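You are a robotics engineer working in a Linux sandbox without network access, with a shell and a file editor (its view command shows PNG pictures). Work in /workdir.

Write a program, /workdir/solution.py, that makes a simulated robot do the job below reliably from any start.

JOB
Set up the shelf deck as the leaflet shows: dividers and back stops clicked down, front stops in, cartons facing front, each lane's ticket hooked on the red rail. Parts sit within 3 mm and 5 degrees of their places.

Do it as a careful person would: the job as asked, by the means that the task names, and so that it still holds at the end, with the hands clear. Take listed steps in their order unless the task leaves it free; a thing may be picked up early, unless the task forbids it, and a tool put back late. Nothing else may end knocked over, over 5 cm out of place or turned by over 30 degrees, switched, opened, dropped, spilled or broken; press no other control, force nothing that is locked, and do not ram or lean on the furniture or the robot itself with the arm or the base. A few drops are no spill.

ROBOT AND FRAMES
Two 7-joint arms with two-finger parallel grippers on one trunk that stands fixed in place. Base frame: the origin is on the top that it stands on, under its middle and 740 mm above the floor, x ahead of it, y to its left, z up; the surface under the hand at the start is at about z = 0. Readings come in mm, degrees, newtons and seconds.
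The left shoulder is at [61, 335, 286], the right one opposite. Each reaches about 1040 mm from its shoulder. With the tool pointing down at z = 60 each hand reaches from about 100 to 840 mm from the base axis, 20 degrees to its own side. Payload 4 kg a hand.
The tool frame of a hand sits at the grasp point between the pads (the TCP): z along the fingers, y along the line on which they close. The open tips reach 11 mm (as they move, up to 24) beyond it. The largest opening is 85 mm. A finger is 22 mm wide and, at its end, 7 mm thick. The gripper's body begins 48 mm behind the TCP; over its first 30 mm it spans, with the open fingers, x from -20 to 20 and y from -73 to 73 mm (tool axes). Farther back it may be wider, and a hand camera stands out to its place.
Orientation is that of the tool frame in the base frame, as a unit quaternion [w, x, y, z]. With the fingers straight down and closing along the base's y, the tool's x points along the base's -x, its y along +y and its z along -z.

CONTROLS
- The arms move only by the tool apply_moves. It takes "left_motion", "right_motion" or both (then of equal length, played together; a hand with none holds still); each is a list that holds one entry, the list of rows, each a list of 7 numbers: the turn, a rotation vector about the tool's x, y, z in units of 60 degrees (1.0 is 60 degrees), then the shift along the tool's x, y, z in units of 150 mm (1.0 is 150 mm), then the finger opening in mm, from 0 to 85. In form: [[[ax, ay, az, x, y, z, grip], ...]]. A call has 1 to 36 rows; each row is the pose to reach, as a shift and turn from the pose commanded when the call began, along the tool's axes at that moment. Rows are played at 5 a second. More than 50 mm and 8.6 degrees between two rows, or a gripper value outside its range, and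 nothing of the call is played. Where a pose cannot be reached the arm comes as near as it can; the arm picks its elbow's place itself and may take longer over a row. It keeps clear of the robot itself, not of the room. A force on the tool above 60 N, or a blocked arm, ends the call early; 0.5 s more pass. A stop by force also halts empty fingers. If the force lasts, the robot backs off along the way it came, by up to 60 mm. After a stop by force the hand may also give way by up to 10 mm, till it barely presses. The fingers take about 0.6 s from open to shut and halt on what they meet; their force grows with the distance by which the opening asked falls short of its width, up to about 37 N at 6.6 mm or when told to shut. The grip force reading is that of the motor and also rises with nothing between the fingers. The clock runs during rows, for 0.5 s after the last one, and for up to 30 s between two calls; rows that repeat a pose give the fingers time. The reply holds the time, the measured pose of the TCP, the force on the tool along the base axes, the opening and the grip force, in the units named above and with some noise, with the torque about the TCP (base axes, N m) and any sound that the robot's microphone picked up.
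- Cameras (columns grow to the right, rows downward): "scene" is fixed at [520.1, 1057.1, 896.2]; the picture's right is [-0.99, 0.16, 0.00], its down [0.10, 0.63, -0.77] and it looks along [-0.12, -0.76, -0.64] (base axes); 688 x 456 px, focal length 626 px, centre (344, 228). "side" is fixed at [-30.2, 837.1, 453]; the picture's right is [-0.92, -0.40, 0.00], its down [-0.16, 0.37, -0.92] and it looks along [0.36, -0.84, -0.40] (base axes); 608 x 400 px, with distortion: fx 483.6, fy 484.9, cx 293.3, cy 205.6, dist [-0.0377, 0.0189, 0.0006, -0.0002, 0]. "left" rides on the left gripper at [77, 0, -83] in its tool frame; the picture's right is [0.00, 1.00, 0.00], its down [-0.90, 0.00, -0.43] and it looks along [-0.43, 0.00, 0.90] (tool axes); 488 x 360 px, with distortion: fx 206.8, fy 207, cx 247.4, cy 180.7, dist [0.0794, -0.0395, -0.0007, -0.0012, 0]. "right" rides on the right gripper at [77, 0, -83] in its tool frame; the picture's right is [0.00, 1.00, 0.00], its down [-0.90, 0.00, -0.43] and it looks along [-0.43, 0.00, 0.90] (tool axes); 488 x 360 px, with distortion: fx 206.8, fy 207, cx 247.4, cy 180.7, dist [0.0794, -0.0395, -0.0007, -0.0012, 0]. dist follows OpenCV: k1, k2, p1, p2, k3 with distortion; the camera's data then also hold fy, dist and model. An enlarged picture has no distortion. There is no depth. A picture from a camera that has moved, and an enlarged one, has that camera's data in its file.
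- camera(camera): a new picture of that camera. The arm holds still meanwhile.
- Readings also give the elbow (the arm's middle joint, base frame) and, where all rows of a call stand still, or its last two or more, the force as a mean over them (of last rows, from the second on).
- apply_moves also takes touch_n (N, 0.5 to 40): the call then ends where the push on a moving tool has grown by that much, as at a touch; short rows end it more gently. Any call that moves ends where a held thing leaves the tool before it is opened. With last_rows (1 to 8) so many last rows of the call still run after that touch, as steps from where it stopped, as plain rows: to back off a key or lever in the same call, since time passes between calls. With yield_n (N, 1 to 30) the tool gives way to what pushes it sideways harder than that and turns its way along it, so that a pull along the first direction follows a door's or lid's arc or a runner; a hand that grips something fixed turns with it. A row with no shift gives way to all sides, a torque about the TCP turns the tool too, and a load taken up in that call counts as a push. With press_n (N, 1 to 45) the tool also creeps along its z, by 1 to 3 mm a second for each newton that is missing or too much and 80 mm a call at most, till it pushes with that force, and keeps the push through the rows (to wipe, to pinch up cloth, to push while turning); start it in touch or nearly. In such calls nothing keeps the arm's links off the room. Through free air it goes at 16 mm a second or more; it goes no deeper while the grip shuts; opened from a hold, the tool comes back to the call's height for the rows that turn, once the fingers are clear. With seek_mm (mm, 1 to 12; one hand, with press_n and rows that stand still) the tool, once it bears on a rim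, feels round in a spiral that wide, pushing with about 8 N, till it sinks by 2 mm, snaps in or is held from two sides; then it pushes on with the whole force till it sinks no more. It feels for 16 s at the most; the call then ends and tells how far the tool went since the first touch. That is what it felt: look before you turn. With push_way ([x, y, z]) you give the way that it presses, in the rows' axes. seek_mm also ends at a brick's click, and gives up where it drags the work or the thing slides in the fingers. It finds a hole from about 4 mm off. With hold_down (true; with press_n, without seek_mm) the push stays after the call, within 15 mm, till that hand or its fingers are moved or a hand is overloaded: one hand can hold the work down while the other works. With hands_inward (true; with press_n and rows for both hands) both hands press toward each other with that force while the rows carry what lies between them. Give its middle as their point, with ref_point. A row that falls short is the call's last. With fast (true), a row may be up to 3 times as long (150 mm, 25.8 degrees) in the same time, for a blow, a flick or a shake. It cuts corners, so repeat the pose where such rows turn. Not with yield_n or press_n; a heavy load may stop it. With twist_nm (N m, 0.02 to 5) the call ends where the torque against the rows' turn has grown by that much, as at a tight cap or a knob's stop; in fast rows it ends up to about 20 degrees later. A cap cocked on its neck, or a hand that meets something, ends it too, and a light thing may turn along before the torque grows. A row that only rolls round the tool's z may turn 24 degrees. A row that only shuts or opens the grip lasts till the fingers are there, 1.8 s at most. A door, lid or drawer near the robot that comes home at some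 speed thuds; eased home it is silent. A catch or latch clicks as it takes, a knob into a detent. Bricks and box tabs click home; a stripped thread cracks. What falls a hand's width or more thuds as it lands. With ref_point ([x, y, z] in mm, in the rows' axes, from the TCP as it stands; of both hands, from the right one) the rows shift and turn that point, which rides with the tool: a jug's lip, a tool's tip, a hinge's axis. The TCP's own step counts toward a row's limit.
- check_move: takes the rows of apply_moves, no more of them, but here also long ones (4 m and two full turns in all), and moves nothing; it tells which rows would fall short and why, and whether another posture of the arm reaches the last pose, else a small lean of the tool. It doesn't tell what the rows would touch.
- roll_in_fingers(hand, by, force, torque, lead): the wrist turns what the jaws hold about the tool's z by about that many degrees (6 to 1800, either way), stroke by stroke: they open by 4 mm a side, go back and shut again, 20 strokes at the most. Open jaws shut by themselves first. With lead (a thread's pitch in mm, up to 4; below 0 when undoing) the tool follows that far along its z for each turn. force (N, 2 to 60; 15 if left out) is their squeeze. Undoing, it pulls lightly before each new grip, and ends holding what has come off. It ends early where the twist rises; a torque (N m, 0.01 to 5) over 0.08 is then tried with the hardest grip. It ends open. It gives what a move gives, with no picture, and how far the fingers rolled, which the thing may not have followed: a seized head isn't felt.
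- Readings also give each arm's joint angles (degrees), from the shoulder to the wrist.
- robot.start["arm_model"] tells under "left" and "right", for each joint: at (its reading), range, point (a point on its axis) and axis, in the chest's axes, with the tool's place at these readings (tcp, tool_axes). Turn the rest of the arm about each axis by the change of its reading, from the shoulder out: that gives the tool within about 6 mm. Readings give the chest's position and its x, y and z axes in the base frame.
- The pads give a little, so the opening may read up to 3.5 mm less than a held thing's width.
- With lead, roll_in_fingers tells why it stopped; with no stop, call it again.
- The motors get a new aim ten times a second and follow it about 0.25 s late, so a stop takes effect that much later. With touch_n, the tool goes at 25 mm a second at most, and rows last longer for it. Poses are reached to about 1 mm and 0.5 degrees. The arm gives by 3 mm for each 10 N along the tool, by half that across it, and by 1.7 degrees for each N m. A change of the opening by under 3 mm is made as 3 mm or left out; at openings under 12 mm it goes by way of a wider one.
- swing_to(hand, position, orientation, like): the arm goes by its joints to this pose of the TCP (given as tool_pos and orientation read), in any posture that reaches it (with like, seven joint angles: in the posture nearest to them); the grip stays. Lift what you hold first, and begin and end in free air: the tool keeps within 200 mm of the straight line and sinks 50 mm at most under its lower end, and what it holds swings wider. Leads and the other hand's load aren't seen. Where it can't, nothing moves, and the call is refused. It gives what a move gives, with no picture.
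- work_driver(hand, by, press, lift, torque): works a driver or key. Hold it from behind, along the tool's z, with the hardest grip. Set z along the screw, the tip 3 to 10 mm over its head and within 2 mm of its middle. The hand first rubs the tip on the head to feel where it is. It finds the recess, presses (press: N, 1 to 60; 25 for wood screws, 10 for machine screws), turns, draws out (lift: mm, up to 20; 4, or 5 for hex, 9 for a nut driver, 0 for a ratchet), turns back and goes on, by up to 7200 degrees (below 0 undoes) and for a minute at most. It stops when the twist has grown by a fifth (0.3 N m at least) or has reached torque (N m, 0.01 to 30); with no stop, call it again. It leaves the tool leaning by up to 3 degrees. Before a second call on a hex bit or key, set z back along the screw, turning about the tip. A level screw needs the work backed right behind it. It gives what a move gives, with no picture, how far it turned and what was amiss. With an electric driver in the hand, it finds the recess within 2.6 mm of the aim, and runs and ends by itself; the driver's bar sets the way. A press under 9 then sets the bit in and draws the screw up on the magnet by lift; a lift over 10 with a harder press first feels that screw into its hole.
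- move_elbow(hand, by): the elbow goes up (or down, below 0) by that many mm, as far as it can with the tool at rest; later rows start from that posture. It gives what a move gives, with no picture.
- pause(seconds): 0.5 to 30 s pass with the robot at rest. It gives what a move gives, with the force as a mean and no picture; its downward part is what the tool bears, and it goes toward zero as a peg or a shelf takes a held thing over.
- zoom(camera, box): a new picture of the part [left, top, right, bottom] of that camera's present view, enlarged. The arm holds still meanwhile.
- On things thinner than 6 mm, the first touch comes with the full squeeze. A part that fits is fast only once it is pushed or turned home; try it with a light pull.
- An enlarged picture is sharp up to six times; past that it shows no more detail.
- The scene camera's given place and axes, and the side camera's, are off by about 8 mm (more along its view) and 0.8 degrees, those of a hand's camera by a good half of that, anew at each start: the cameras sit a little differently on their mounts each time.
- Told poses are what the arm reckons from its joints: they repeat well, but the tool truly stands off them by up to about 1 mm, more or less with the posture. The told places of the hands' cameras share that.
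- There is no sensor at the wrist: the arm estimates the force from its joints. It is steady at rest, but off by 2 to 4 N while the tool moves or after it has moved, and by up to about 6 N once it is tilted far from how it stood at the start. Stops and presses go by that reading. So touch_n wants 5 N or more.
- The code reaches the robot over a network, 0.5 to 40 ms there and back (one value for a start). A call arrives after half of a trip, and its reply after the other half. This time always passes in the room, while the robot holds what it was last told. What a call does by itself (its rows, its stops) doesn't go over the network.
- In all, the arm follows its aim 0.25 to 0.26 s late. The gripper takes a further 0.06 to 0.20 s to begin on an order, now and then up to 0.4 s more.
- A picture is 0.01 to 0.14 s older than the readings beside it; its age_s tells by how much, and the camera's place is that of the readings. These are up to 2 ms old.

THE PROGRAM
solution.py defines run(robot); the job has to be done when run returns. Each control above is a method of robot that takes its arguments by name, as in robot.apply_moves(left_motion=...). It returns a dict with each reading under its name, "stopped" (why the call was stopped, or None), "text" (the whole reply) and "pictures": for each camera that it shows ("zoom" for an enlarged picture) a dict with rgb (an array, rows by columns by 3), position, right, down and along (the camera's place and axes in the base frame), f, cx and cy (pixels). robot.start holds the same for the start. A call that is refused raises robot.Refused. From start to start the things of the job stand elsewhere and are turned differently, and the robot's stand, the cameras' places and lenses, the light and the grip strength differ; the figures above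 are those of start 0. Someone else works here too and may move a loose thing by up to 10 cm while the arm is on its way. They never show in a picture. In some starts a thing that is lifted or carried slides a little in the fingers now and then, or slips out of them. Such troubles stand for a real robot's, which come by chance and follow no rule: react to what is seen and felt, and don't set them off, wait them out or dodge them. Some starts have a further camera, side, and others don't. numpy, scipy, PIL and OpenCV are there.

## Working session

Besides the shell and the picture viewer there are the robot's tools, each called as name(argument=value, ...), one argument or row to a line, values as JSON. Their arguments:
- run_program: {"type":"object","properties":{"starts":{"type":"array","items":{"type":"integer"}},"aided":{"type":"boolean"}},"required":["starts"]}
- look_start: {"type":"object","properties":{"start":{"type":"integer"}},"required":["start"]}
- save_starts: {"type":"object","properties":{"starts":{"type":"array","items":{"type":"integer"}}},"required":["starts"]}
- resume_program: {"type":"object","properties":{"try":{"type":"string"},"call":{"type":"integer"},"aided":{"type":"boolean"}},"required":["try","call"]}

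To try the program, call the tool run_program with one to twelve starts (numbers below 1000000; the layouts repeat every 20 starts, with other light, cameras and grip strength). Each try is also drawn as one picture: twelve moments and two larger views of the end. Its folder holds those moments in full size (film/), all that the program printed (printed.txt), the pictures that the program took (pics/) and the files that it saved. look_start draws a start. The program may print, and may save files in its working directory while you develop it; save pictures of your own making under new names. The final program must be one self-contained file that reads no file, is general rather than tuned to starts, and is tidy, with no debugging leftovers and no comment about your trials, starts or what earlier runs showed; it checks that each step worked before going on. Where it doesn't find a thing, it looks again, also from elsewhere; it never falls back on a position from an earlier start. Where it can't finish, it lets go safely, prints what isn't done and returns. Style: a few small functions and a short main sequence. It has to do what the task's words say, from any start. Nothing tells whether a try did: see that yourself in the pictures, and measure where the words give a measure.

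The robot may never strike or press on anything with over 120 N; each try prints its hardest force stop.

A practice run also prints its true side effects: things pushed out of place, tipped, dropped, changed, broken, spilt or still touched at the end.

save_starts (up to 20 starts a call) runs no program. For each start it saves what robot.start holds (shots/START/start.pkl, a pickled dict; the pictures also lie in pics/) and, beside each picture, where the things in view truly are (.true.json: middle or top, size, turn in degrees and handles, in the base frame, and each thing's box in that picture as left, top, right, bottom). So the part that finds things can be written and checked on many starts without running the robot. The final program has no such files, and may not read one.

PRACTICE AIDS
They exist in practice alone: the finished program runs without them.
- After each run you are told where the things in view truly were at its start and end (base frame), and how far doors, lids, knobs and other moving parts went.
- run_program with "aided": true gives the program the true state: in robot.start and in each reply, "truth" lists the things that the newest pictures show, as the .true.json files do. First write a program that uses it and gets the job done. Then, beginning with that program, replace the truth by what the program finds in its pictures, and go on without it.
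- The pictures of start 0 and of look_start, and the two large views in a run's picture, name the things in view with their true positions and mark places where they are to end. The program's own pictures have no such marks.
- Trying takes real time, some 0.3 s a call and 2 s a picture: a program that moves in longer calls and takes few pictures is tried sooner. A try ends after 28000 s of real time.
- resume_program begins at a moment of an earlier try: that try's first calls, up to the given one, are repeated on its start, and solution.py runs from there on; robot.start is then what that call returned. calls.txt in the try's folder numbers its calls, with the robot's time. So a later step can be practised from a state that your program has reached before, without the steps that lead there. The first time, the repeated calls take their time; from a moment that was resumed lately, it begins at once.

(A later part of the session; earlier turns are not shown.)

run_program(
  starts=[3,12,17,2,4,5,6,7,8,9,10,11],
)

```text
start 3: the program ran to its end; ended at 654 s after 631 calls; force stops 0; side effects: si ticket1 is still touched; picture: runs/016_start3/film.png
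truly, at the start (base frame, mm): front stop middle [229.0, -129.0, 28.0], turned -105.0 degrees; serum carton middle [362.0, -313.0, 50.0], turned -59.0 degrees; serum carton middle [552.0, -134.0, 50.0], turned -99.0 degrees; price ticket middle [105.0, -125.0, 39.0], turned -84.0 degrees; front stop middle [208.0, -205.0, 28.0], turned -105.0 degrees; serum carton middle [315.0, -116.0, 50.0], turned -102.0 degrees; serum carton middle [531.0, -266.0, 50.0], turned -129.0 degrees; price ticket middle [113.0, -202.0, 39.0], turned -84.0 degrees; front stop middle [188.0, -280.0, 28.0], turned -105.0 degrees; serum carton middle [320.0, -196.0, 50.0], turned -120.0 degrees; serum carton middle [394.0, -123.0, 50.0], turned -116.0 degrees; price ticket middle [96.0, -47.0, 39.0], turned -84.0 degrees; lane divider middle [254.0, 213.0, 29.0], turned -91.0 degrees; lane divider middle [173.0, 258.0, 29.0], turned -93.0 degrees; lane divider middle [246.0, 323.0, 29.0], turned -81.0 degrees; lane divider middle [252.0, 403.0, 29.0], turned -98.0 degrees
truly, at the end (base frame, mm): front stop middle [241.0, 134.0, 45.0], turned -90.0 degrees; serum carton middle [261.0, 135.0, 84.0], turned -90.0 degrees; serum carton middle [297.0, 136.0, 84.0], turned -90.0 degrees; price ticket middle [219.0, 133.0, 43.0], turned -90.0 degrees; front stop middle [241.0, 70.0, 45.0], turned -90.0 degrees; serum carton middle [260.0, 70.0, 84.0], turned -90.0 degrees; serum carton middle [298.0, 70.0, 84.0], turned -90.0 degrees; price ticket middle [114.0, -201.0, 157.0], turned -84.0 degrees; front stop middle [240.0, 6.0, 45.0], turned -90.0 degrees; serum carton middle [262.0, 7.0, 84.0], turned -90.0 degrees; serum carton middle [297.0, 7.0, 84.0], turned -90.0 degrees; price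 ticket middle [219.0, 5.0, 43.0], turned -90.0 degrees; lane divider middle [303.0, 166.0, 63.0], turned -90.0 degrees; lane divider middle [303.0, -26.0, 63.0], turned -90.0 degrees; lane divider middle [303.0, 38.0, 63.0], turned -90.0 degrees; lane divider middle [303.0, 102.0, 63.0], turned -90.0 degrees
Not done: the left arm was held up

start 12: the program ran to its end; ended at 509 s after 428 calls; force stops 0; side effects: none; picture: runs/016_start12/film.png
truly, at the start (base frame, mm): front stop middle [334.0, -102.0, 28.0], turned -101.0 degrees; serum carton middle [417.0, -321.0, 50.0], turned -79.0 degrees; serum carton middle [561.0, -202.0, 50.0], turned -123.0 degrees; price ticket middle [181.0, -189.0, 39.0], turned -113.0 degrees; front stop middle [319.0, -178.0, 28.0], turned -101.0 degrees; serum carton middle [410.0, -97.0, 50.0], turned -71.0 degrees; serum carton middle [475.0, -277.0, 50.0], turned -94.0 degrees; price ticket middle [150.0, -261.0, 39.0], turned -113.0 degrees; front stop middle [304.0, -255.0, 28.0], turned -101.0 degrees; serum carton middle [416.0, -186.0, 50.0], turned -70.0 degrees; serum carton middle [489.0, -87.0, 50.0], turned -62.0 degrees; price ticket middle [212.0, -118.0, 39.0], turned -113.0 degrees; lane divider middle [304.0, 234.0, 29.0], turned -78.0 degrees; lane divider middle [314.0, 307.0, 29.0], turned -92.0 degrees; lane divider middle [287.0, 355.0, 29.0], turned -96.0 degrees; lane divider middle [318.0, 424.0, 29.0], turned -93.0 degrees
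truly, at the end (base frame, mm): front stop middle [334.0, -102.0, 28.0], turned -101.0 degrees; serum carton middle [417.0, -321.0, 50.0], turned -79.0 degrees; serum carton middle [561.0, -202.0, 50.0], turned -123.0 degrees; price ticket middle [181.0, -189.0, 39.0], turned -113.0 degrees; front stop middle [319.0, -178.0, 28.0], turned -101.0 degrees; serum carton middle [410.0, -97.0, 50.0], turned -71.0 degrees; serum carton middle [475.0, -277.0, 50.0], turned -94.0 degrees; price ticket middle [150.0, -261.0, 39.0], turned -113.0 degrees; front stop middle [304.0, -255.0, 28.0], turned -101.0 degrees; serum carton middle [416.0, -186.0, 50.0], turned -70.0 degrees; serum carton middle [489.0, -87.0, 50.0], turned -62.0 degrees; price ticket middle [212.0, -118.0, 39.0], turned -113.0 degrees; lane divider middle [353.0, 38.0, 63.0], turned -90.0 degrees; lane divider middle [353.0, 102.0, 63.0], turned -90.0 degrees; lane divider middle [353.0, -26.0, 63.0], turned -90.0 degrees; lane divider middle [353.0, 166.0, 63.0], turned -90.0 degrees
Not done: a back stop is not where it was

start 17: the program ran to its end; ended at 414 s after 344 calls; force stops 0; side effects: none; picture: runs/016_start17/film.png
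truly, at the start (base frame, mm): front stop middle [295.0, -151.0, 28.0], turned -96.0 degrees; serum carton middle [406.0, -329.0, 50.0], turned -78.0 degrees; serum carton middle [554.0, -177.0, 50.0], turned -91.0 degrees; price ticket middle [153.0, -145.0, 39.0], turned -119.0 degrees; front stop middle [287.0, -229.0, 28.0], turned -96.0 degrees; serum carton middle [401.0, -116.0, 50.0], turned -119.0 degrees; serum carton middle [495.0, -313.0, 50.0], turned -84.0 degrees; price ticket middle [116.0, -214.0, 39.0], turned -119.0 degrees; front stop middle [278.0, -306.0, 28.0], turned -96.0 degrees; serum carton middle [419.0, -247.0, 50.0], turned -104.0 degrees; serum carton middle [479.0, -140.0, 50.0], turned -56.0 degrees; price ticket middle [190.0, -77.0, 39.0], turned -119.0 degrees; lane divider middle [343.0, 253.0, 29.0], turned -96.0 degrees; lane divider middle [296.0, 307.0, 29.0], turned -89.0 degrees; lane divider middle [293.0, 349.0, 29.0], turned -86.0 degrees; lane divider middle [273.0, 402.0, 29.0], turned -85.0 degrees
truly, at the end (base frame, mm): front stop middle [291.0, 134.0, 45.0], turned -90.0 degrees; serum carton middle [406.0, -329.0, 50.0], turned -78.0 degrees; serum carton middle [554.0, -177.0, 50.0], turned -91.0 degrees; price ticket middle [153.0, -145.0, 39.0], turned -119.0 degrees; front stop middle [291.0, 70.0, 45.0], turned -90.0 degrees; serum carton middle [401.0, -116.0, 50.0], turned -119.0 degrees; serum carton middle [495.0, -313.0, 50.0], turned -84.0 degrees; price ticket middle [116.0, -214.0, 39.0], turned -119.0 degrees; front stop middle [278.0, -306.0, 28.0], turned -96.0 degrees; serum carton middle [419.0, -247.0, 50.0], turned -104.0 degrees; serum carton middle [479.0, -140.0, 50.0], turned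 -56.0 degrees; price ticket middle [190.0, -77.0, 39.0], turned -119.0 degrees; lane divider middle [353.0, 166.0, 63.0], turned -90.0 degrees; lane divider middle [353.0, 102.0, 63.0], turned -90.0 degrees; lane divider middle [353.0, 38.0, 63.0], turned -90.0 degrees; lane divider middle [353.0, -26.0, 63.0], turned -90.0 degrees
Not done: the left arm finds no way

start 2: the program ran to its end; ended at 661 s after 573 calls; force stops 0; side effects: none; picture: runs/016_start2/film.png
truly, at the start (base frame, mm): front stop middle [292.0, -139.0, 28.0], turned -82.0 degrees; serum carton middle [380.0, -343.0, 50.0], turned -80.0 degrees; serum carton middle [598.0, -152.0, 50.0], turned -119.0 degrees; price ticket middle [175.0, -136.0, 39.0], turned -101.0 degrees; front stop middle [302.0, -217.0, 28.0], turned -82.0 degrees; serum carton middle [403.0, -123.0, 50.0], turned -103.0 degrees; serum carton middle [586.0, -257.0, 50.0], turned -82.0 degrees; price ticket middle [159.0, -213.0, 39.0], turned -101.0 degrees; front stop middle [313.0, -294.0, 28.0], turned -82.0 degrees; serum carton middle [501.0, -212.0, 50.0], turned -66.0 degrees; serum carton middle [516.0, -64.0, 50.0], turned -95.0 degrees; price ticket middle [190.0, -60.0, 39.0], turned -101.0 degrees; lane divider middle [222.0, 250.0, 29.0], turned -82.0 degrees; lane divider middle [284.0, 302.0, 29.0], turned -89.0 degrees; lane divider middle [281.0, 352.0, 29.0], turned -80.0 degrees; lane divider middle [306.0, 435.0, 29.0], turned -99.0 degrees
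truly, at the end (base frame, mm): front stop middle [291.0, 133.0, 45.0], turned -90.0 degrees; serum carton middle [312.0, 134.0, 84.0], turned -90.0 degrees; serum carton middle [347.0, 134.0, 84.0], turned -90.0 degrees; price ticket middle [269.0, 135.0, 43.0], turned -90.0 degrees; front stop middle [291.0, 70.0, 45.0], turned -90.0 degrees; serum carton middle [347.0, 70.0, 84.0], turned -90.0 degrees; serum carton middle [311.0, 70.0, 84.0], turned -89.0 degrees; price ticket middle [268.0, 70.0, 43.0], turned -90.0 degrees; front stop middle [291.0, 6.0, 45.0], turned -90.0 degrees; serum carton middle [347.0, 6.0, 84.0], turned -90.0 degrees; serum carton middle [311.0, 6.0, 84.0], turned -90.0 degrees; price ticket middle [269.0, 5.0, 43.0], turned -90.0 degrees; lane divider middle [353.0, -26.0, 63.0], turned -90.0 degrees; lane divider middle [353.0, 102.0, 63.0], turned -90.0 degrees; lane divider middle [353.0, 38.0, 63.0], turned -90.0 degrees; lane divider middle [353.0, 166.0, 63.0], turned -90.0 degrees

start 4: the program ran to its end; ended at 788 s after 681 calls; force stops 0; side effects: none; picture: runs/016_start4/film.png
truly, at the start (base frame, mm): front stop middle [318.0, -139.0, 28.0], turned -80.0 degrees; serum carton middle [413.0, -283.0, 50.0], turned -83.0 degrees; serum carton middle [552.0, -224.0, 50.0], turned -112.0 degrees; price ticket middle [197.0, -196.0, 39.0], turned -104.0 degrees; front stop middle [331.0, -216.0, 28.0], turned -80.0 degrees; serum carton middle [422.0, -121.0, 50.0], turned -90.0 degrees; serum carton middle [470.0, -253.0, 50.0], turned -92.0 degrees; price ticket middle [178.0, -271.0, 39.0], turned -104.0 degrees; front stop middle [345.0, -293.0, 28.0], turned -80.0 degrees; serum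 carton middle [410.0, -205.0, 50.0], turned -86.0 degrees; serum carton middle [486.0, -80.0, 50.0], turned -93.0 degrees; price ticket middle [216.0, -120.0, 39.0], turned -104.0 degrees; lane divider middle [271.0, 239.0, 29.0], turned -96.0 degrees; lane divider middle [250.0, 293.0, 29.0], turned -96.0 degrees; lane divider middle [316.0, 348.0, 29.0], turned -96.0 degrees; lane divider middle [291.0, 442.0, 29.0], turned -75.0 degrees
truly, at the end (base frame, mm): front stop middle [291.0, 134.0, 45.0], turned -90.0 degrees; serum carton middle [311.0, 134.0, 84.0], turned -90.0 degrees; serum carton middle [347.0, 135.0, 84.0], turned -90.0 degrees; price ticket middle [269.0, 134.0, 43.0], turned -90.0 degrees; front stop middle [291.0, 70.0, 45.0], turned -90.0 degrees; serum carton middle [346.0, 70.0, 84.0], turned -90.0 degrees; serum carton middle [311.0, 70.0, 84.0], turned -90.0 degrees; price ticket middle [269.0, 70.0, 43.0], turned -90.0 degrees; front stop middle [291.0, 6.0, 45.0], turned 90.0 degrees; serum carton middle [312.0, 6.0, 84.0], turned -90.0 degrees; serum carton middle [347.0, 6.0, 84.0], turned -90.0 degrees; price ticket middle [269.0, 5.0, 43.0], turned -90.0 degrees; lane divider middle [353.0, 38.0, 63.0], turned -90.0 degrees; lane divider middle [353.0, -26.0, 63.0], turned -90.0 degrees; lane divider middle [353.0, 102.0, 63.0], turned -90.0 degrees; lane divider middle [353.0, 166.0, 63.0], turned -90.0 degrees

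start 5: the program ran to its end; ended at 379 s after 381 calls; force stops 0; side effects: none; picture: runs/016_start5/film.png
truly, at the start (base frame, mm): front stop middle [330.0, -177.0, 28.0], turned -97.0 degrees; serum carton middle [396.0, -342.0, 50.0], turned -95.0 degrees; serum carton middle [586.0, -186.0, 50.0], turned -66.0 degrees; price ticket middle [178.0, -130.0, 39.0], turned -70.0 degrees; front stop middle [320.0, -255.0, 28.0], turned -97.0 degrees; serum carton middle [424.0, -105.0, 50.0], turned -67.0 degrees; serum carton middle [472.0, -249.0, 50.0], turned -118.0 degrees; price ticket middle [205.0, -203.0, 39.0], turned -70.0 degrees; front stop middle [311.0, -332.0, 28.0], turned -97.0 degrees; serum carton middle [396.0, -211.0, 50.0], turned -81.0 degrees; serum carton middle [493.0, -37.0, 50.0], turned -94.0 degrees; price ticket middle [151.0, -57.0, 39.0], turned -70.0 degrees; lane divider middle [233.0, 235.0, 29.0], turned -104.0 degrees; lane divider middle [272.0, 306.0, 29.0], turned -89.0 degrees; lane divider middle [330.0, 347.0, 29.0], turned -90.0 degrees; lane divider middle [196.0, 386.0, 29.0], turned -89.0 degrees
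truly, at the end (base frame, mm): front stop middle [330.0, -177.0, 28.0], turned -97.0 degrees; serum carton middle [396.0, -342.0, 50.0], turned -95.0 degrees; serum carton middle [586.0, -186.0, 50.0], turned -66.0 degrees; price ticket middle [178.0, -130.0, 39.0], turned -70.0 degrees; front stop middle [290.0, 135.0, 45.0], turned -90.0 degrees; serum carton middle [424.0, -105.0, 50.0], turned -67.0 degrees; serum carton middle [472.0, -249.0, 50.0], turned -118.0 degrees; price ticket middle [205.0, -203.0, 39.0], turned -70.0 degrees; front stop middle [292.0, 70.0, 45.0], turned -90.0 degrees; serum carton middle [396.0, -211.0, 50.0], turned -81.0 degrees; serum carton middle [493.0, -37.0, 50.0], turned -94.0 degrees; price ticket middle [151.0, -57.0, 39.0], turned -70.0 degrees; lane divider middle [353.0, 38.0, 63.0], turned -90.0 degrees; lane divider middle [353.0, 102.0, 63.0], turned -90.0 degrees; lane divider middle [353.0, 166.0, 63.0], turned -90.0 degrees; lane divider middle [353.0, -26.0, 63.0], turned -90.0 degrees
Not done: there is no way to bring the front stop to its place

start 6: the program ran to its end; ended at 385 s after 317 calls; force stops 0; side effects: none; picture: runs/016_start6/film.png
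truly, at the start (base frame, mm): front stop middle [332.0, -26.0, 28.0], turned -91.0 degrees; serum carton middle [404.0, -199.0, 50.0], turned -125.0 degrees; serum carton middle [483.0, -116.0, 50.0], turned -87.0 degrees; price ticket middle [148.0, -75.0, 39.0], turned -61.0 degrees; front stop middle [330.0, -104.0, 28.0], turned -91.0 degrees; serum carton middle [483.0, 101.0, 50.0], turned -87.0 degrees; serum carton middle [561.0, -208.0, 50.0], turned -93.0 degrees; price ticket middle [186.0, -143.0, 39.0], turned -61.0 degrees; front stop middle [329.0, -182.0, 28.0], turned -91.0 degrees; serum carton middle [398.0, -12.0, 50.0], turned -114.0 degrees; serum carton middle [488.0, -25.0, 50.0], turned -104.0 degrees; price ticket middle [111.0, -6.0, 39.0], turned -61.0 degrees; lane divider middle [295.0, 325.0, 29.0], turned -89.0 degrees; lane divider middle [339.0, 363.0, 29.0], turned -90.0 degrees; lane divider middle [322.0, 432.0, 29.0], turned -91.0 degrees; lane divider middle [289.0, 512.0, 29.0], turned -113.0 degrees
truly, at the end (base frame, mm): front stop middle [323.0, -27.0, 28.0], turned -89.0 degrees; serum carton middle [404.0, -199.0, 50.0], turned -125.0 degrees; serum carton middle [483.0, -116.0, 50.0], turned -87.0 degrees; price ticket middle [148.0, -75.0, 39.0], turned -61.0 degrees; front stop middle [291.0, 234.0, 45.0], turned -90.0 degrees; serum carton middle [483.0, 101.0, 50.0], turned -87.0 degrees; serum carton middle [561.0, -208.0, 50.0], turned -93.0 degrees; price ticket middle [186.0, -143.0, 39.0], turned -61.0 degrees; front stop middle [291.0, 171.0, 45.0], turned -90.0 degrees; serum carton middle [398.0, -12.0, 50.0], turned -114.0 degrees; serum carton middle [488.0, -25.0, 50.0], turned -104.0 degrees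; price ticket middle [111.0, -6.0, 39.0], turned -61.0 degrees; lane divider middle [353.0, 74.0, 63.0], turned -90.0 degrees; lane divider middle [353.0, 138.0, 63.0], turned -90.0 degrees; lane divider middle [353.0, 266.0, 63.0], turned -90.0 degrees; lane divider middle [353.0, 202.0, 63.0], turned -90.0 degrees
Not done: there is no way to bring the front stop to its place

start 7: the program ran to its end; ended at 703 s after 606 calls; force stops 0; side effects: none; picture: runs/016_start7/film.png
truly, at the start (base frame, mm): front stop middle [273.0, -34.0, 28.0], turned -100.0 degrees; serum carton middle [345.0, -116.0, 50.0], turned -101.0 degrees; serum carton middle [572.0, -105.0, 50.0], turned -100.0 degrees; price ticket middle [127.0, 12.0, 39.0], turned -86.0 degrees; front stop middle [259.0, -111.0, 28.0], turned -100.0 degrees; serum carton middle [376.0, 1.0, 50.0], turned -76.0 degrees; serum carton middle [453.0, -183.0, 50.0], turned -105.0 degrees; price ticket middle [133.0, -65.0, 39.0], turned -86.0 degrees; front stop middle [245.0, -188.0, 28.0], turned -100.0 degrees; serum carton middle [434.0, 10.0, 50.0], turned -90.0 degrees; serum carton middle [435.0, -74.0, 50.0], turned -90.0 degrees; price ticket middle [121.0, 90.0, 39.0], turned -86.0 degrees; lane divider middle [320.0, 356.0, 29.0], turned -91.0 degrees; lane divider middle [298.0, 399.0, 29.0], turned -90.0 degrees; lane divider middle [345.0, 459.0, 29.0], turned -93.0 degrees; lane divider middle [317.0, 527.0, 29.0], turned -72.0 degrees
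truly, at the end (base frame, mm): front stop middle [291.0, 234.0, 45.0], turned -90.0 degrees; serum carton middle [347.0, 233.0, 84.0], turned -90.0 degrees; serum carton middle [311.0, 235.0, 84.0], turned -90.0 degrees; price ticket middle [269.0, 235.0, 43.0], turned -90.0 degrees; front stop middle [291.0, 170.0, 45.0], turned -90.0 degrees; serum carton middle [347.0, 170.0, 84.0], turned -90.0 degrees; serum carton middle [311.0, 171.0, 84.0], turned -90.0 degrees; price ticket middle [269.0, 169.0, 43.0], turned -90.0 degrees; front stop middle [291.0, 106.0, 45.0], turned -90.0 degrees; serum carton middle [347.0, 107.0, 84.0], turned -90.0 degrees; serum carton middle [312.0, 106.0, 84.0], turned -90.0 degrees; price ticket middle [269.0, 104.0, 43.0], turned -90.0 degrees; lane divider middle [353.0, 138.0, 63.0], turned -90.0 degrees; lane divider middle [353.0, 74.0, 63.0], turned -90.0 degrees; lane divider middle [353.0, 202.0, 63.0], turned -90.0 degrees; lane divider middle [353.0, 266.0, 63.0], turned -90.0 degrees

start 8: the program ran to its end; ended at 245 s after 218 calls; force stops 0; side effects: none; picture: runs/016_start8/film.png
truly, at the start (base frame, mm): front stop middle [298.0, -153.0, 28.0], turned -85.0 degrees; serum carton middle [385.0, -332.0, 50.0], turned -98.0 degrees; serum carton middle [576.0, -191.0, 50.0], turned -72.0 degrees; price ticket middle [226.0, -189.0, 39.0], turned -84.0 degrees; front stop middle [305.0, -231.0, 28.0], turned -85.0 degrees; serum carton middle [377.0, -98.0, 50.0], turned -90.0 degrees; serum carton middle [510.0, -333.0, 50.0], turned -121.0 degrees; price ticket middle [234.0, -266.0, 39.0], turned -84.0 degrees; front stop middle [313.0, -309.0, 28.0], turned -85.0 degrees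; serum carton middle [432.0, -207.0, 50.0], turned -66.0 degrees; serum carton middle [482.0, -127.0, 50.0], turned -55.0 degrees; price ticket middle [217.0, -111.0, 39.0], turned -84.0 degrees; lane divider middle [202.0, 235.0, 29.0], turned -71.0 degrees; lane divider middle [347.0, 305.0, 29.0], turned -94.0 degrees; lane divider middle [291.0, 355.0, 29.0], turned -84.0 degrees; lane divider middle [303.0, 417.0, 29.0], turned -83.0 degrees
truly, at the end (base frame, mm): front stop middle [298.0, -153.0, 28.0], turned -85.0 degrees; serum carton middle [385.0, -332.0, 50.0], turned -98.0 degrees; serum carton middle [576.0, -191.0, 50.0], turned -72.0 degrees; price ticket middle [226.0, -189.0, 39.0], turned -84.0 degrees; front stop middle [305.0, -231.0, 28.0], turned -85.0 degrees; serum carton middle [377.0, -98.0, 50.0], turned -90.0 degrees; serum carton middle [510.0, -333.0, 50.0], turned -121.0 degrees; price ticket middle [234.0, -266.0, 39.0], turned -84.0 degrees; front stop middle [313.0, -309.0, 28.0], turned -85.0 degrees; serum carton middle [432.0, -207.0, 50.0], turned -66.0 degrees; serum carton middle [482.0, -127.0, 50.0], turned -55.0 degrees; price ticket middle [217.0, -111.0, 39.0], turned -84.0 degrees; lane divider middle [196.0, 269.0, 5.0], turned 115.0 degrees; lane divider middle [353.0, 166.0, 63.0], turned -90.0 degrees; lane divider middle [353.0, 38.0, 63.0], turned -90.0 degrees; lane divider middle [353.0, 102.0, 63.0], turned -90.0 degrees
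Not done: there is no way to bring the divider to its place

start 9: the program ran to its end; ended at 698 s after 636 calls; force stops 0; side effects: none; picture: runs/016_start9/film.png
truly, at the start (base frame, mm): front stop middle [308.0, -136.0, 28.0], turned -95.0 degrees; serum carton middle [426.0, -272.0, 50.0], turned -90.0 degrees; serum carton middle [544.0, -159.0, 50.0], turned -70.0 degrees; price ticket middle [194.0, -143.0, 39.0], turned -70.0 degrees; front stop middle [301.0, -214.0, 28.0], turned -95.0 degrees; serum carton middle [488.0, 15.0, 50.0], turned -92.0 degrees; serum carton middle [483.0, -316.0, 50.0], turned -102.0 degrees; price ticket middle [220.0, -216.0, 39.0], turned -70.0 degrees; front stop middle [294.0, -291.0, 28.0], turned -95.0 degrees; serum carton middle [464.0, -185.0, 50.0], turned 166.0 degrees; serum carton middle [416.0, -110.0, 50.0], turned -76.0 degrees; price ticket middle [167.0, -70.0, 39.0], turned -70.0 degrees; lane divider middle [295.0, 220.0, 29.0], turned -88.0 degrees; lane divider middle [328.0, 287.0, 29.0], turned -87.0 degrees; lane divider middle [230.0, 325.0, 29.0], turned -90.0 degrees; lane divider middle [312.0, 418.0, 29.0], turned -93.0 degrees
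truly, at the end (base frame, mm): front stop middle [291.0, 134.0, 45.0], turned -90.0 degrees; serum carton middle [312.0, 134.0, 84.0], turned -90.0 degrees; serum carton middle [347.0, 134.0, 84.0], turned -90.0 degrees; price ticket middle [269.0, 135.0, 43.0], turned -90.0 degrees; front stop middle [290.0, 70.0, 45.0], turned -90.0 degrees; serum carton middle [347.0, 71.0, 84.0], turned -90.0 degrees; serum carton middle [311.0, 70.0, 84.0], turned -90.0 degrees; price ticket middle [269.0, 71.0, 43.0], turned -90.0 degrees; front stop middle [291.0, 6.0, 45.0], turned -90.0 degrees; serum carton middle [311.0, 7.0, 84.0], turned -90.0 degrees; serum carton middle [347.0, 6.0, 84.0], turned -90.0 degrees; price ticket middle [269.0, 7.0, 43.0], turned -90.0 degrees; lane divider middle [353.0, 38.0, 63.0], turned -90.0 degrees; lane divider middle [353.0, 102.0, 63.0], turned -90.0 degrees; lane divider middle [353.0, -26.0, 63.0], turned -90.0 degrees; lane divider middle [353.0, 166.0, 63.0], turned -90.0 degrees

start 10: the program ran to its end; ended at 740 s after 600 calls; force stops 0; side effects: none; picture: runs/016_start10/film.png
truly, at the start (base frame, mm): front stop middle [316.0, -137.0, 28.0], turned -80.0 degrees; serum carton middle [405.0, -314.0, 50.0], turned -96.0 degrees; serum carton middle [495.0, -206.0, 50.0], turned -100.0 degrees; price ticket middle [187.0, -224.0, 39.0], turned -71.0 degrees; front stop middle [329.0, -214.0, 28.0], turned -80.0 degrees; serum carton middle [411.0, -121.0, 50.0], turned -106.0 degrees; serum carton middle [531.0, -302.0, 50.0], turned -93.0 degrees; price ticket middle [212.0, -298.0, 39.0], turned -71.0 degrees; front stop middle [342.0, -291.0, 28.0], turned -80.0 degrees; serum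 carton middle [417.0, -207.0, 50.0], turned -102.0 degrees; serum carton middle [489.0, -5.0, 50.0], turned -99.0 degrees; price ticket middle [162.0, -150.0, 39.0], turned -71.0 degrees; lane divider middle [223.0, 222.0, 29.0], turned -101.0 degrees; lane divider middle [244.0, 284.0, 29.0], turned -93.0 degrees; lane divider middle [333.0, 326.0, 29.0], turned -90.0 degrees; lane divider middle [317.0, 434.0, 29.0], turned -64.0 degrees
truly, at the end (base frame, mm): front stop middle [291.0, 135.0, 45.0], turned -90.0 degrees; serum carton middle [347.0, 134.0, 84.0], turned -90.0 degrees; serum carton middle [311.0, 134.0, 84.0], turned -91.0 degrees; price ticket middle [269.0, 135.0, 43.0], turned -90.0 degrees; front stop middle [291.0, 70.0, 45.0], turned -90.0 degrees; serum carton middle [347.0, 70.0, 84.0], turned -90.0 degrees; serum carton middle [312.0, 71.0, 84.0], turned -90.0 degrees; price ticket middle [212.0, -298.0, 39.0], turned -71.0 degrees; front stop middle [291.0, 6.0, 45.0], turned -90.0 degrees; serum carton middle [313.0, 6.0, 84.0], turned -90.0 degrees; serum carton middle [348.0, 6.0, 84.0], turned -90.0 degrees; price ticket middle [269.0, 7.0, 43.0], turned -90.0 degrees; lane divider middle [353.0, 38.0, 63.0], turned -90.0 degrees; lane divider middle [353.0, -26.0, 63.0], turned -90.0 degrees; lane divider middle [353.0, 102.0, 63.0], turned -90.0 degrees; lane divider middle [353.0, 166.0, 63.0], turned -90.0 degrees
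Not done: the left arm finds no way

start 11: the program ran to its end; ended at 788 s after 629 calls; force stops 0; side effects: none; picture: runs/016_start11/film.png
truly, at the start (base frame, mm): front stop middle [263.0, -110.0, 28.0], turned -91.0 degrees; serum carton middle [366.0, -246.0, 50.0], turned -91.0 degrees; serum carton middle [491.0, -166.0, 50.0], turned -100.0 degrees; price ticket middle [182.0, -170.0, 39.0], turned -94.0 degrees; front stop middle [261.0, -188.0, 28.0], turned -91.0 degrees; serum carton middle [333.0, -61.0, 50.0], turned -112.0 degrees; serum carton middle [483.0, -265.0, 50.0], turned -94.0 degrees; price ticket middle [176.0, -248.0, 39.0], turned -94.0 degrees; front stop middle [260.0, -266.0, 28.0], turned -91.0 degrees; serum carton middle [348.0, -162.0, 50.0], turned -100.0 degrees; serum carton middle [407.0, -63.0, 50.0], turned -107.0 degrees; price ticket middle [188.0, -92.0, 39.0], turned -94.0 degrees; lane divider middle [212.0, 304.0, 29.0], turned -86.0 degrees; lane divider middle [266.0, 354.0, 29.0], turned -96.0 degrees; lane divider middle [260.0, 395.0, 29.0], turned -90.0 degrees; lane divider middle [197.0, 472.0, 29.0], turned -115.0 degrees
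truly, at the end (base frame, mm): front stop middle [241.0, 184.0, 45.0], turned -90.0 degrees; serum carton middle [261.0, 184.0, 84.0], turned -90.0 degrees; serum carton middle [297.0, 184.0, 84.0], turned -90.0 degrees; price ticket middle [219.0, 184.0, 43.0], turned -90.0 degrees; front stop middle [240.0, 120.0, 45.0], turned -90.0 degrees; serum carton middle [298.0, 119.0, 84.0], turned -90.0 degrees; serum carton middle [261.0, 120.0, 84.0], turned -89.0 degrees; price ticket middle [219.0, 120.0, 43.0], turned -89.0 degrees; front stop middle [240.0, 56.0, 45.0], turned 90.0 degrees; serum carton middle [262.0, 57.0, 84.0], turned -90.0 degrees; serum carton middle [298.0, 56.0, 84.0], turned -90.0 degrees; price ticket middle [219.0, 56.0, 43.0], turned -90.0 degrees; lane divider middle [303.0, 88.0, 63.0], turned -90.0 degrees; lane divider middle [303.0, 152.0, 63.0], turned -90.0 degrees; lane divider middle [303.0, 216.0, 63.0], turned -90.0 degrees; lane divider middle [303.0, 24.0, 63.0], turned -90.0 degrees
```

```bash
cd /workdir; python3 dev/sum.py 016 | cut -c1-190 | uniq -f2 | awk '{k=$0; sub(/c[0-9]+/,"",k); if(!(k in s)||/==/)print; s[k]=1; if(/==/)delete s}'
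```

```text
== 016_start10 1123 c600 740.5 F
  c252 plan back stop left 20 HANDOVER
  c363 plan front stop right 23 
  c426 carton blue : MOVED deck 0.92 [-0.10 -0.94 0.02]
  c449 carton green : MOVED deck 0.83 [0.25 1.12 -0.03]
  c588 ticket green : TROUBLE the left arm finds no way
  c590 plan ticket green left 25 
  c592 plan ticket green left 33 
  c594 plan ticket green left 41 
  c596 plan ticket green left 49 
  c598 plan ticket green left 57 
  c600 ticket green : FAILED the left arm finds no way
   seen 0.72(divider) bearings 0.73(front stop) hold 0.63(divider) sits 0.65(divider) seeks 2 refusals 12 worst (1.24, 1.0)
== 016_start11 1183 c629 787.7  
  c245 plan back stop left 20 HANDOVER
  c282 back stop : MOVED deck 0.70 [0.35 1.11 0.05]
  c339 front stop : MOVED deck 0.74 [-0.25 -1.35 -0.01]
  c359 front stop : TROUBLE the left arm finds no way
  c448 carton green : MOVED deck 0.98 [0.22 -1.11 -0.15]
  c471 carton pink : MOVED deck 0.90 [-0.26 1.04 0.08]
  c584 ticket blue : MOVED deck 0.86 [-1.37 -0.43 0.13]
   seen 0.66(divider) bearings 0.64(carton pink) hold 0.64(divider) sits 0.58(front stop) seeks 2 refusals 26 worst (1.65, 1.32)
== 016_start12  779 c428 508.8 F
  c101 divider : MOVED deck 0.73 [-1.33 0.45 0.24]
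  c106 divider : TROUBLE the divider does not go in
  c282 back stop : heard thud
  c282 back stop : STOPPED stopped in row 11 (left hand): the held thing left the tool; the commanded pose is now the measured one
  c282 back stop : SLIPPED [438.0 244.6 205.2 -102.5 10.2 -179.9] 0.00 30.8
  c282 back stop : TROUBLE a back stop is not where it was
  c297 back stop : FOUND AGAIN back stop [554.4 289.9 54.0 0.00 -90.0 -26.6]
  c297 plan back stop left 21 HANDOVER
  c301 back stop seen 0.53 [-0.12 0.23 0.03] 2.00
  c321 back stop : FOUND AGAIN back stop [560.4 283.5 23.5 -26.7 59.7 180.0]
  c321 plan back stop left 24 HANDOVER
  c325 back stop seen 0.35 [0.10 0.86 -0.00] 1.02
  c340 back stop : FOUND AGAIN back stop [560.5 283.5 23.5 -25.8 59.7 180.0]
  c344 back stop seen 0.33 [-0.04 0.84 -0.00] 0.18
  c359 back stop : FOUND AGAIN back stop [559.9 282.8 23.5 -27.0 59.7 180.0]
  c363 back stop seen 0.31 [-0.70 0.46 0.00] 0.48
  c378 back stop : FOUND AGAIN back stop [560.4 283.5 23.5 -26.2 59.7 180.0]
  c382 back stop seen 0.32 [-0.74 0.52 0.00] 0.19
  c424 back stop : FOUND AGAIN back stop [559.5 282.7 23.5 -29.2 59.7 180.0]
  c428 back stop seen 0.34 [-0.16 0.47 0.00] 1.55
  c428 back stop : FAILED a back stop is not where it was
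   seen 0.31(back stop) bearings 0.65(divider) hold 0.58(divider) sits 0.62(divider) seeks 1 refusals 24 worst (0.75, 0.79)
== 016_start17  695 c344 414.1 F
  c300 front stop : TROUBLE the left arm finds no way
  c338 plan front stop left 22 
  c340 plan front stop left 25 
  c342 plan front stop left 30 
  c344 front stop : FAILED the left arm finds no way
   seen 0.78(front stop) bearings 0.82(front stop) hold 0.69(divider) sits 0.71(divider) seeks 0 refusals 3 worst (1.12, 0.69)
== 016_start2 1030 c573 660.8  
  c365 carton pink : MOVED deck 0.75 [0.16 0.22 -0.32]
  c388 carton blue : MOVED deck 0.90 [0.16 0.11 0.35]
  c433 carton pink hold [0.98, -1.4, -0.14, 3.9, 0.01, 0.52, -0.0]
   seen 0.77(divider) bearings 0.74(front stop) hold 0.68(divider) sits 0.72(divider) seeks 0 refusals 0 worst (1.38, 0.99)
== 016_start3 1083 c631 654.1 F
  c389 carton blue : MOVED deck 0.86 [0.22 -0.01 0.25]
  c397 carton blue : MOVED deck 0.88 [-0.27 0.06 -0.25]
  c435 carton pink hold [0.95, -0.56, -0.06, 7.3, 0.02, 0.1, -0.03]
  c505 ticket pink : MOVED deck 0.90 [1.45 -0.16 0.07]
  c507 ticket pink hold [0.69, 1.43, 0.32, -2.63, -0.06, 1.62, 0.09]
  c565 ticket green : HELD clock: 644.2Traceback (most recent call last):
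  File "/workdir/dev/sum.py", line 11, in <module>
    m=re.match(r'\s*\d+ (c\d+)\s+[\d.]+ (.*)',l); head,b=m.group(1),m.group(2).strip(); w=b.split()[0]
                                                         ^^^^^^^
AttributeError: 'NoneType' object has no attribute 'group'
```

```bash
cd /workdir; ls; wc -l dev/src/*; ls runs | tail -30; cat dev/sum.py
```

```text
dev
pics
runs
shots
solution.py
start0
view
  162 dev/src/10_geometry.py
   59 dev/src/20_shapes.py
   90 dev/src/25_kinds.py
  180 dev/src/30_vision.py
   84 dev/src/35_search.py
  165 dev/src/40_arm.py
  107 dev/src/45_scene.py
  222 dev/src/50_survey.py
   90 dev/src/60_plan.py
  190 dev/src/70_handle.py
   66 dev/src/90_main.py
 1415 total
010_start0
010_start1
010_start10
010_start2
010_start4
010_start5
010_start6
010_start7
010_start8
010_start9
011_start0
012_start0
013_start0
014_start0
015_start1
015_start12
015_start17
015_start3
016_start10
016_start11
016_start12
016_start17
016_start2
016_start3
016_start4
016_start5
016_start6
016_start7
016_start8
016_start9
"""sum.py RUNPREFIX: the notable events of runs"""
import sys, glob, re
import numpy as np
num=lambda s:[float(v) for v in re.findall(r'-?\d+\.?\d*',s)]
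for d in [d for a in sys.argv[1:] for d in sorted(glob.glob(f'/workdir/runs/{a}*'))]:
    try: L=open(d+'/log.txt').read().splitlines()
    except FileNotFoundError: print(d,'no log'); continue
    print('==',d.split('/')[-1],L[-1][:17]); cur=''; Q={}; seeks=0; worst=(0,0); checks=0; mx=0
    for l in L:
        head,b=l[:16].split()[1],l[16:].split(None,0)[0] if len(l)>16 else ''
        m=re.match(r'\s*\d+ (c\d+)\s+[\d.]+ (.*)',l); head,b=m.group(1),m.group(2).strip(); w=b.split()[0]
        if w=='plan':
            cur=re.match(r'plan (.*?) \[',b).group(1).replace(' None','').replace(' grey','').replace(' black',''); tot=num(b.split('total')[1])[0]
            if 'HANDOVER' in b or tot>20: print(' ',head,'plan',cur,re.search('left|right',b).group(0),'%.0f'%tot,'HANDOVER'*('HANDOVER' in b))
        elif w=='STOPPED' and 'it sank' in b: pass
        elif w=='bearings': Q.setdefault(w,[]).append((num(b)[1],cur))
        elif w in('TROUBLE','SLIPPED','STOPPED','FOUND','FAILED','FINAL','MOVED','HELD') or w=='heard' and not re.search('snap|click',b): print(' ',head,cur,':',b[:150])
        elif w=='seen':
            v=num(b); Q.setdefault('seen',[]).append((v[0],cur))
            if np.hypot(v[1],v[2])>3.5 or v[4]>3 or v[0]<.55: print(' ',head,cur,b)
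        elif w=='hold':
            v=num(b)[1:]; Q.setdefault('hold',[]).append((v[0],cur))
            if np.linalg.norm(v[1:4])>3 or np.linalg.norm(v[4:])>3 or v[0]<.5: print(' ',head,cur,'hold',v)
        elif w=='sits':
            v=num(b); Q.setdefault('sits',[]).append((v[0],cur)); worst=max(worst[0],v[7]),max(worst[1],v[8])
            if v[7]>2.2 or v[8]>3.5 or v[0]<.5: print(' ',head,cur,b)
        elif w=='SOUGHT': seeks+=1
        elif w=='check:': checks+=1
    print('  ',' '.join('%s %.2f(%s)'%(k,*min(v)) for k,v in Q.items()),'seeks',seeks,'refusals',checks,'worst',worst)
```

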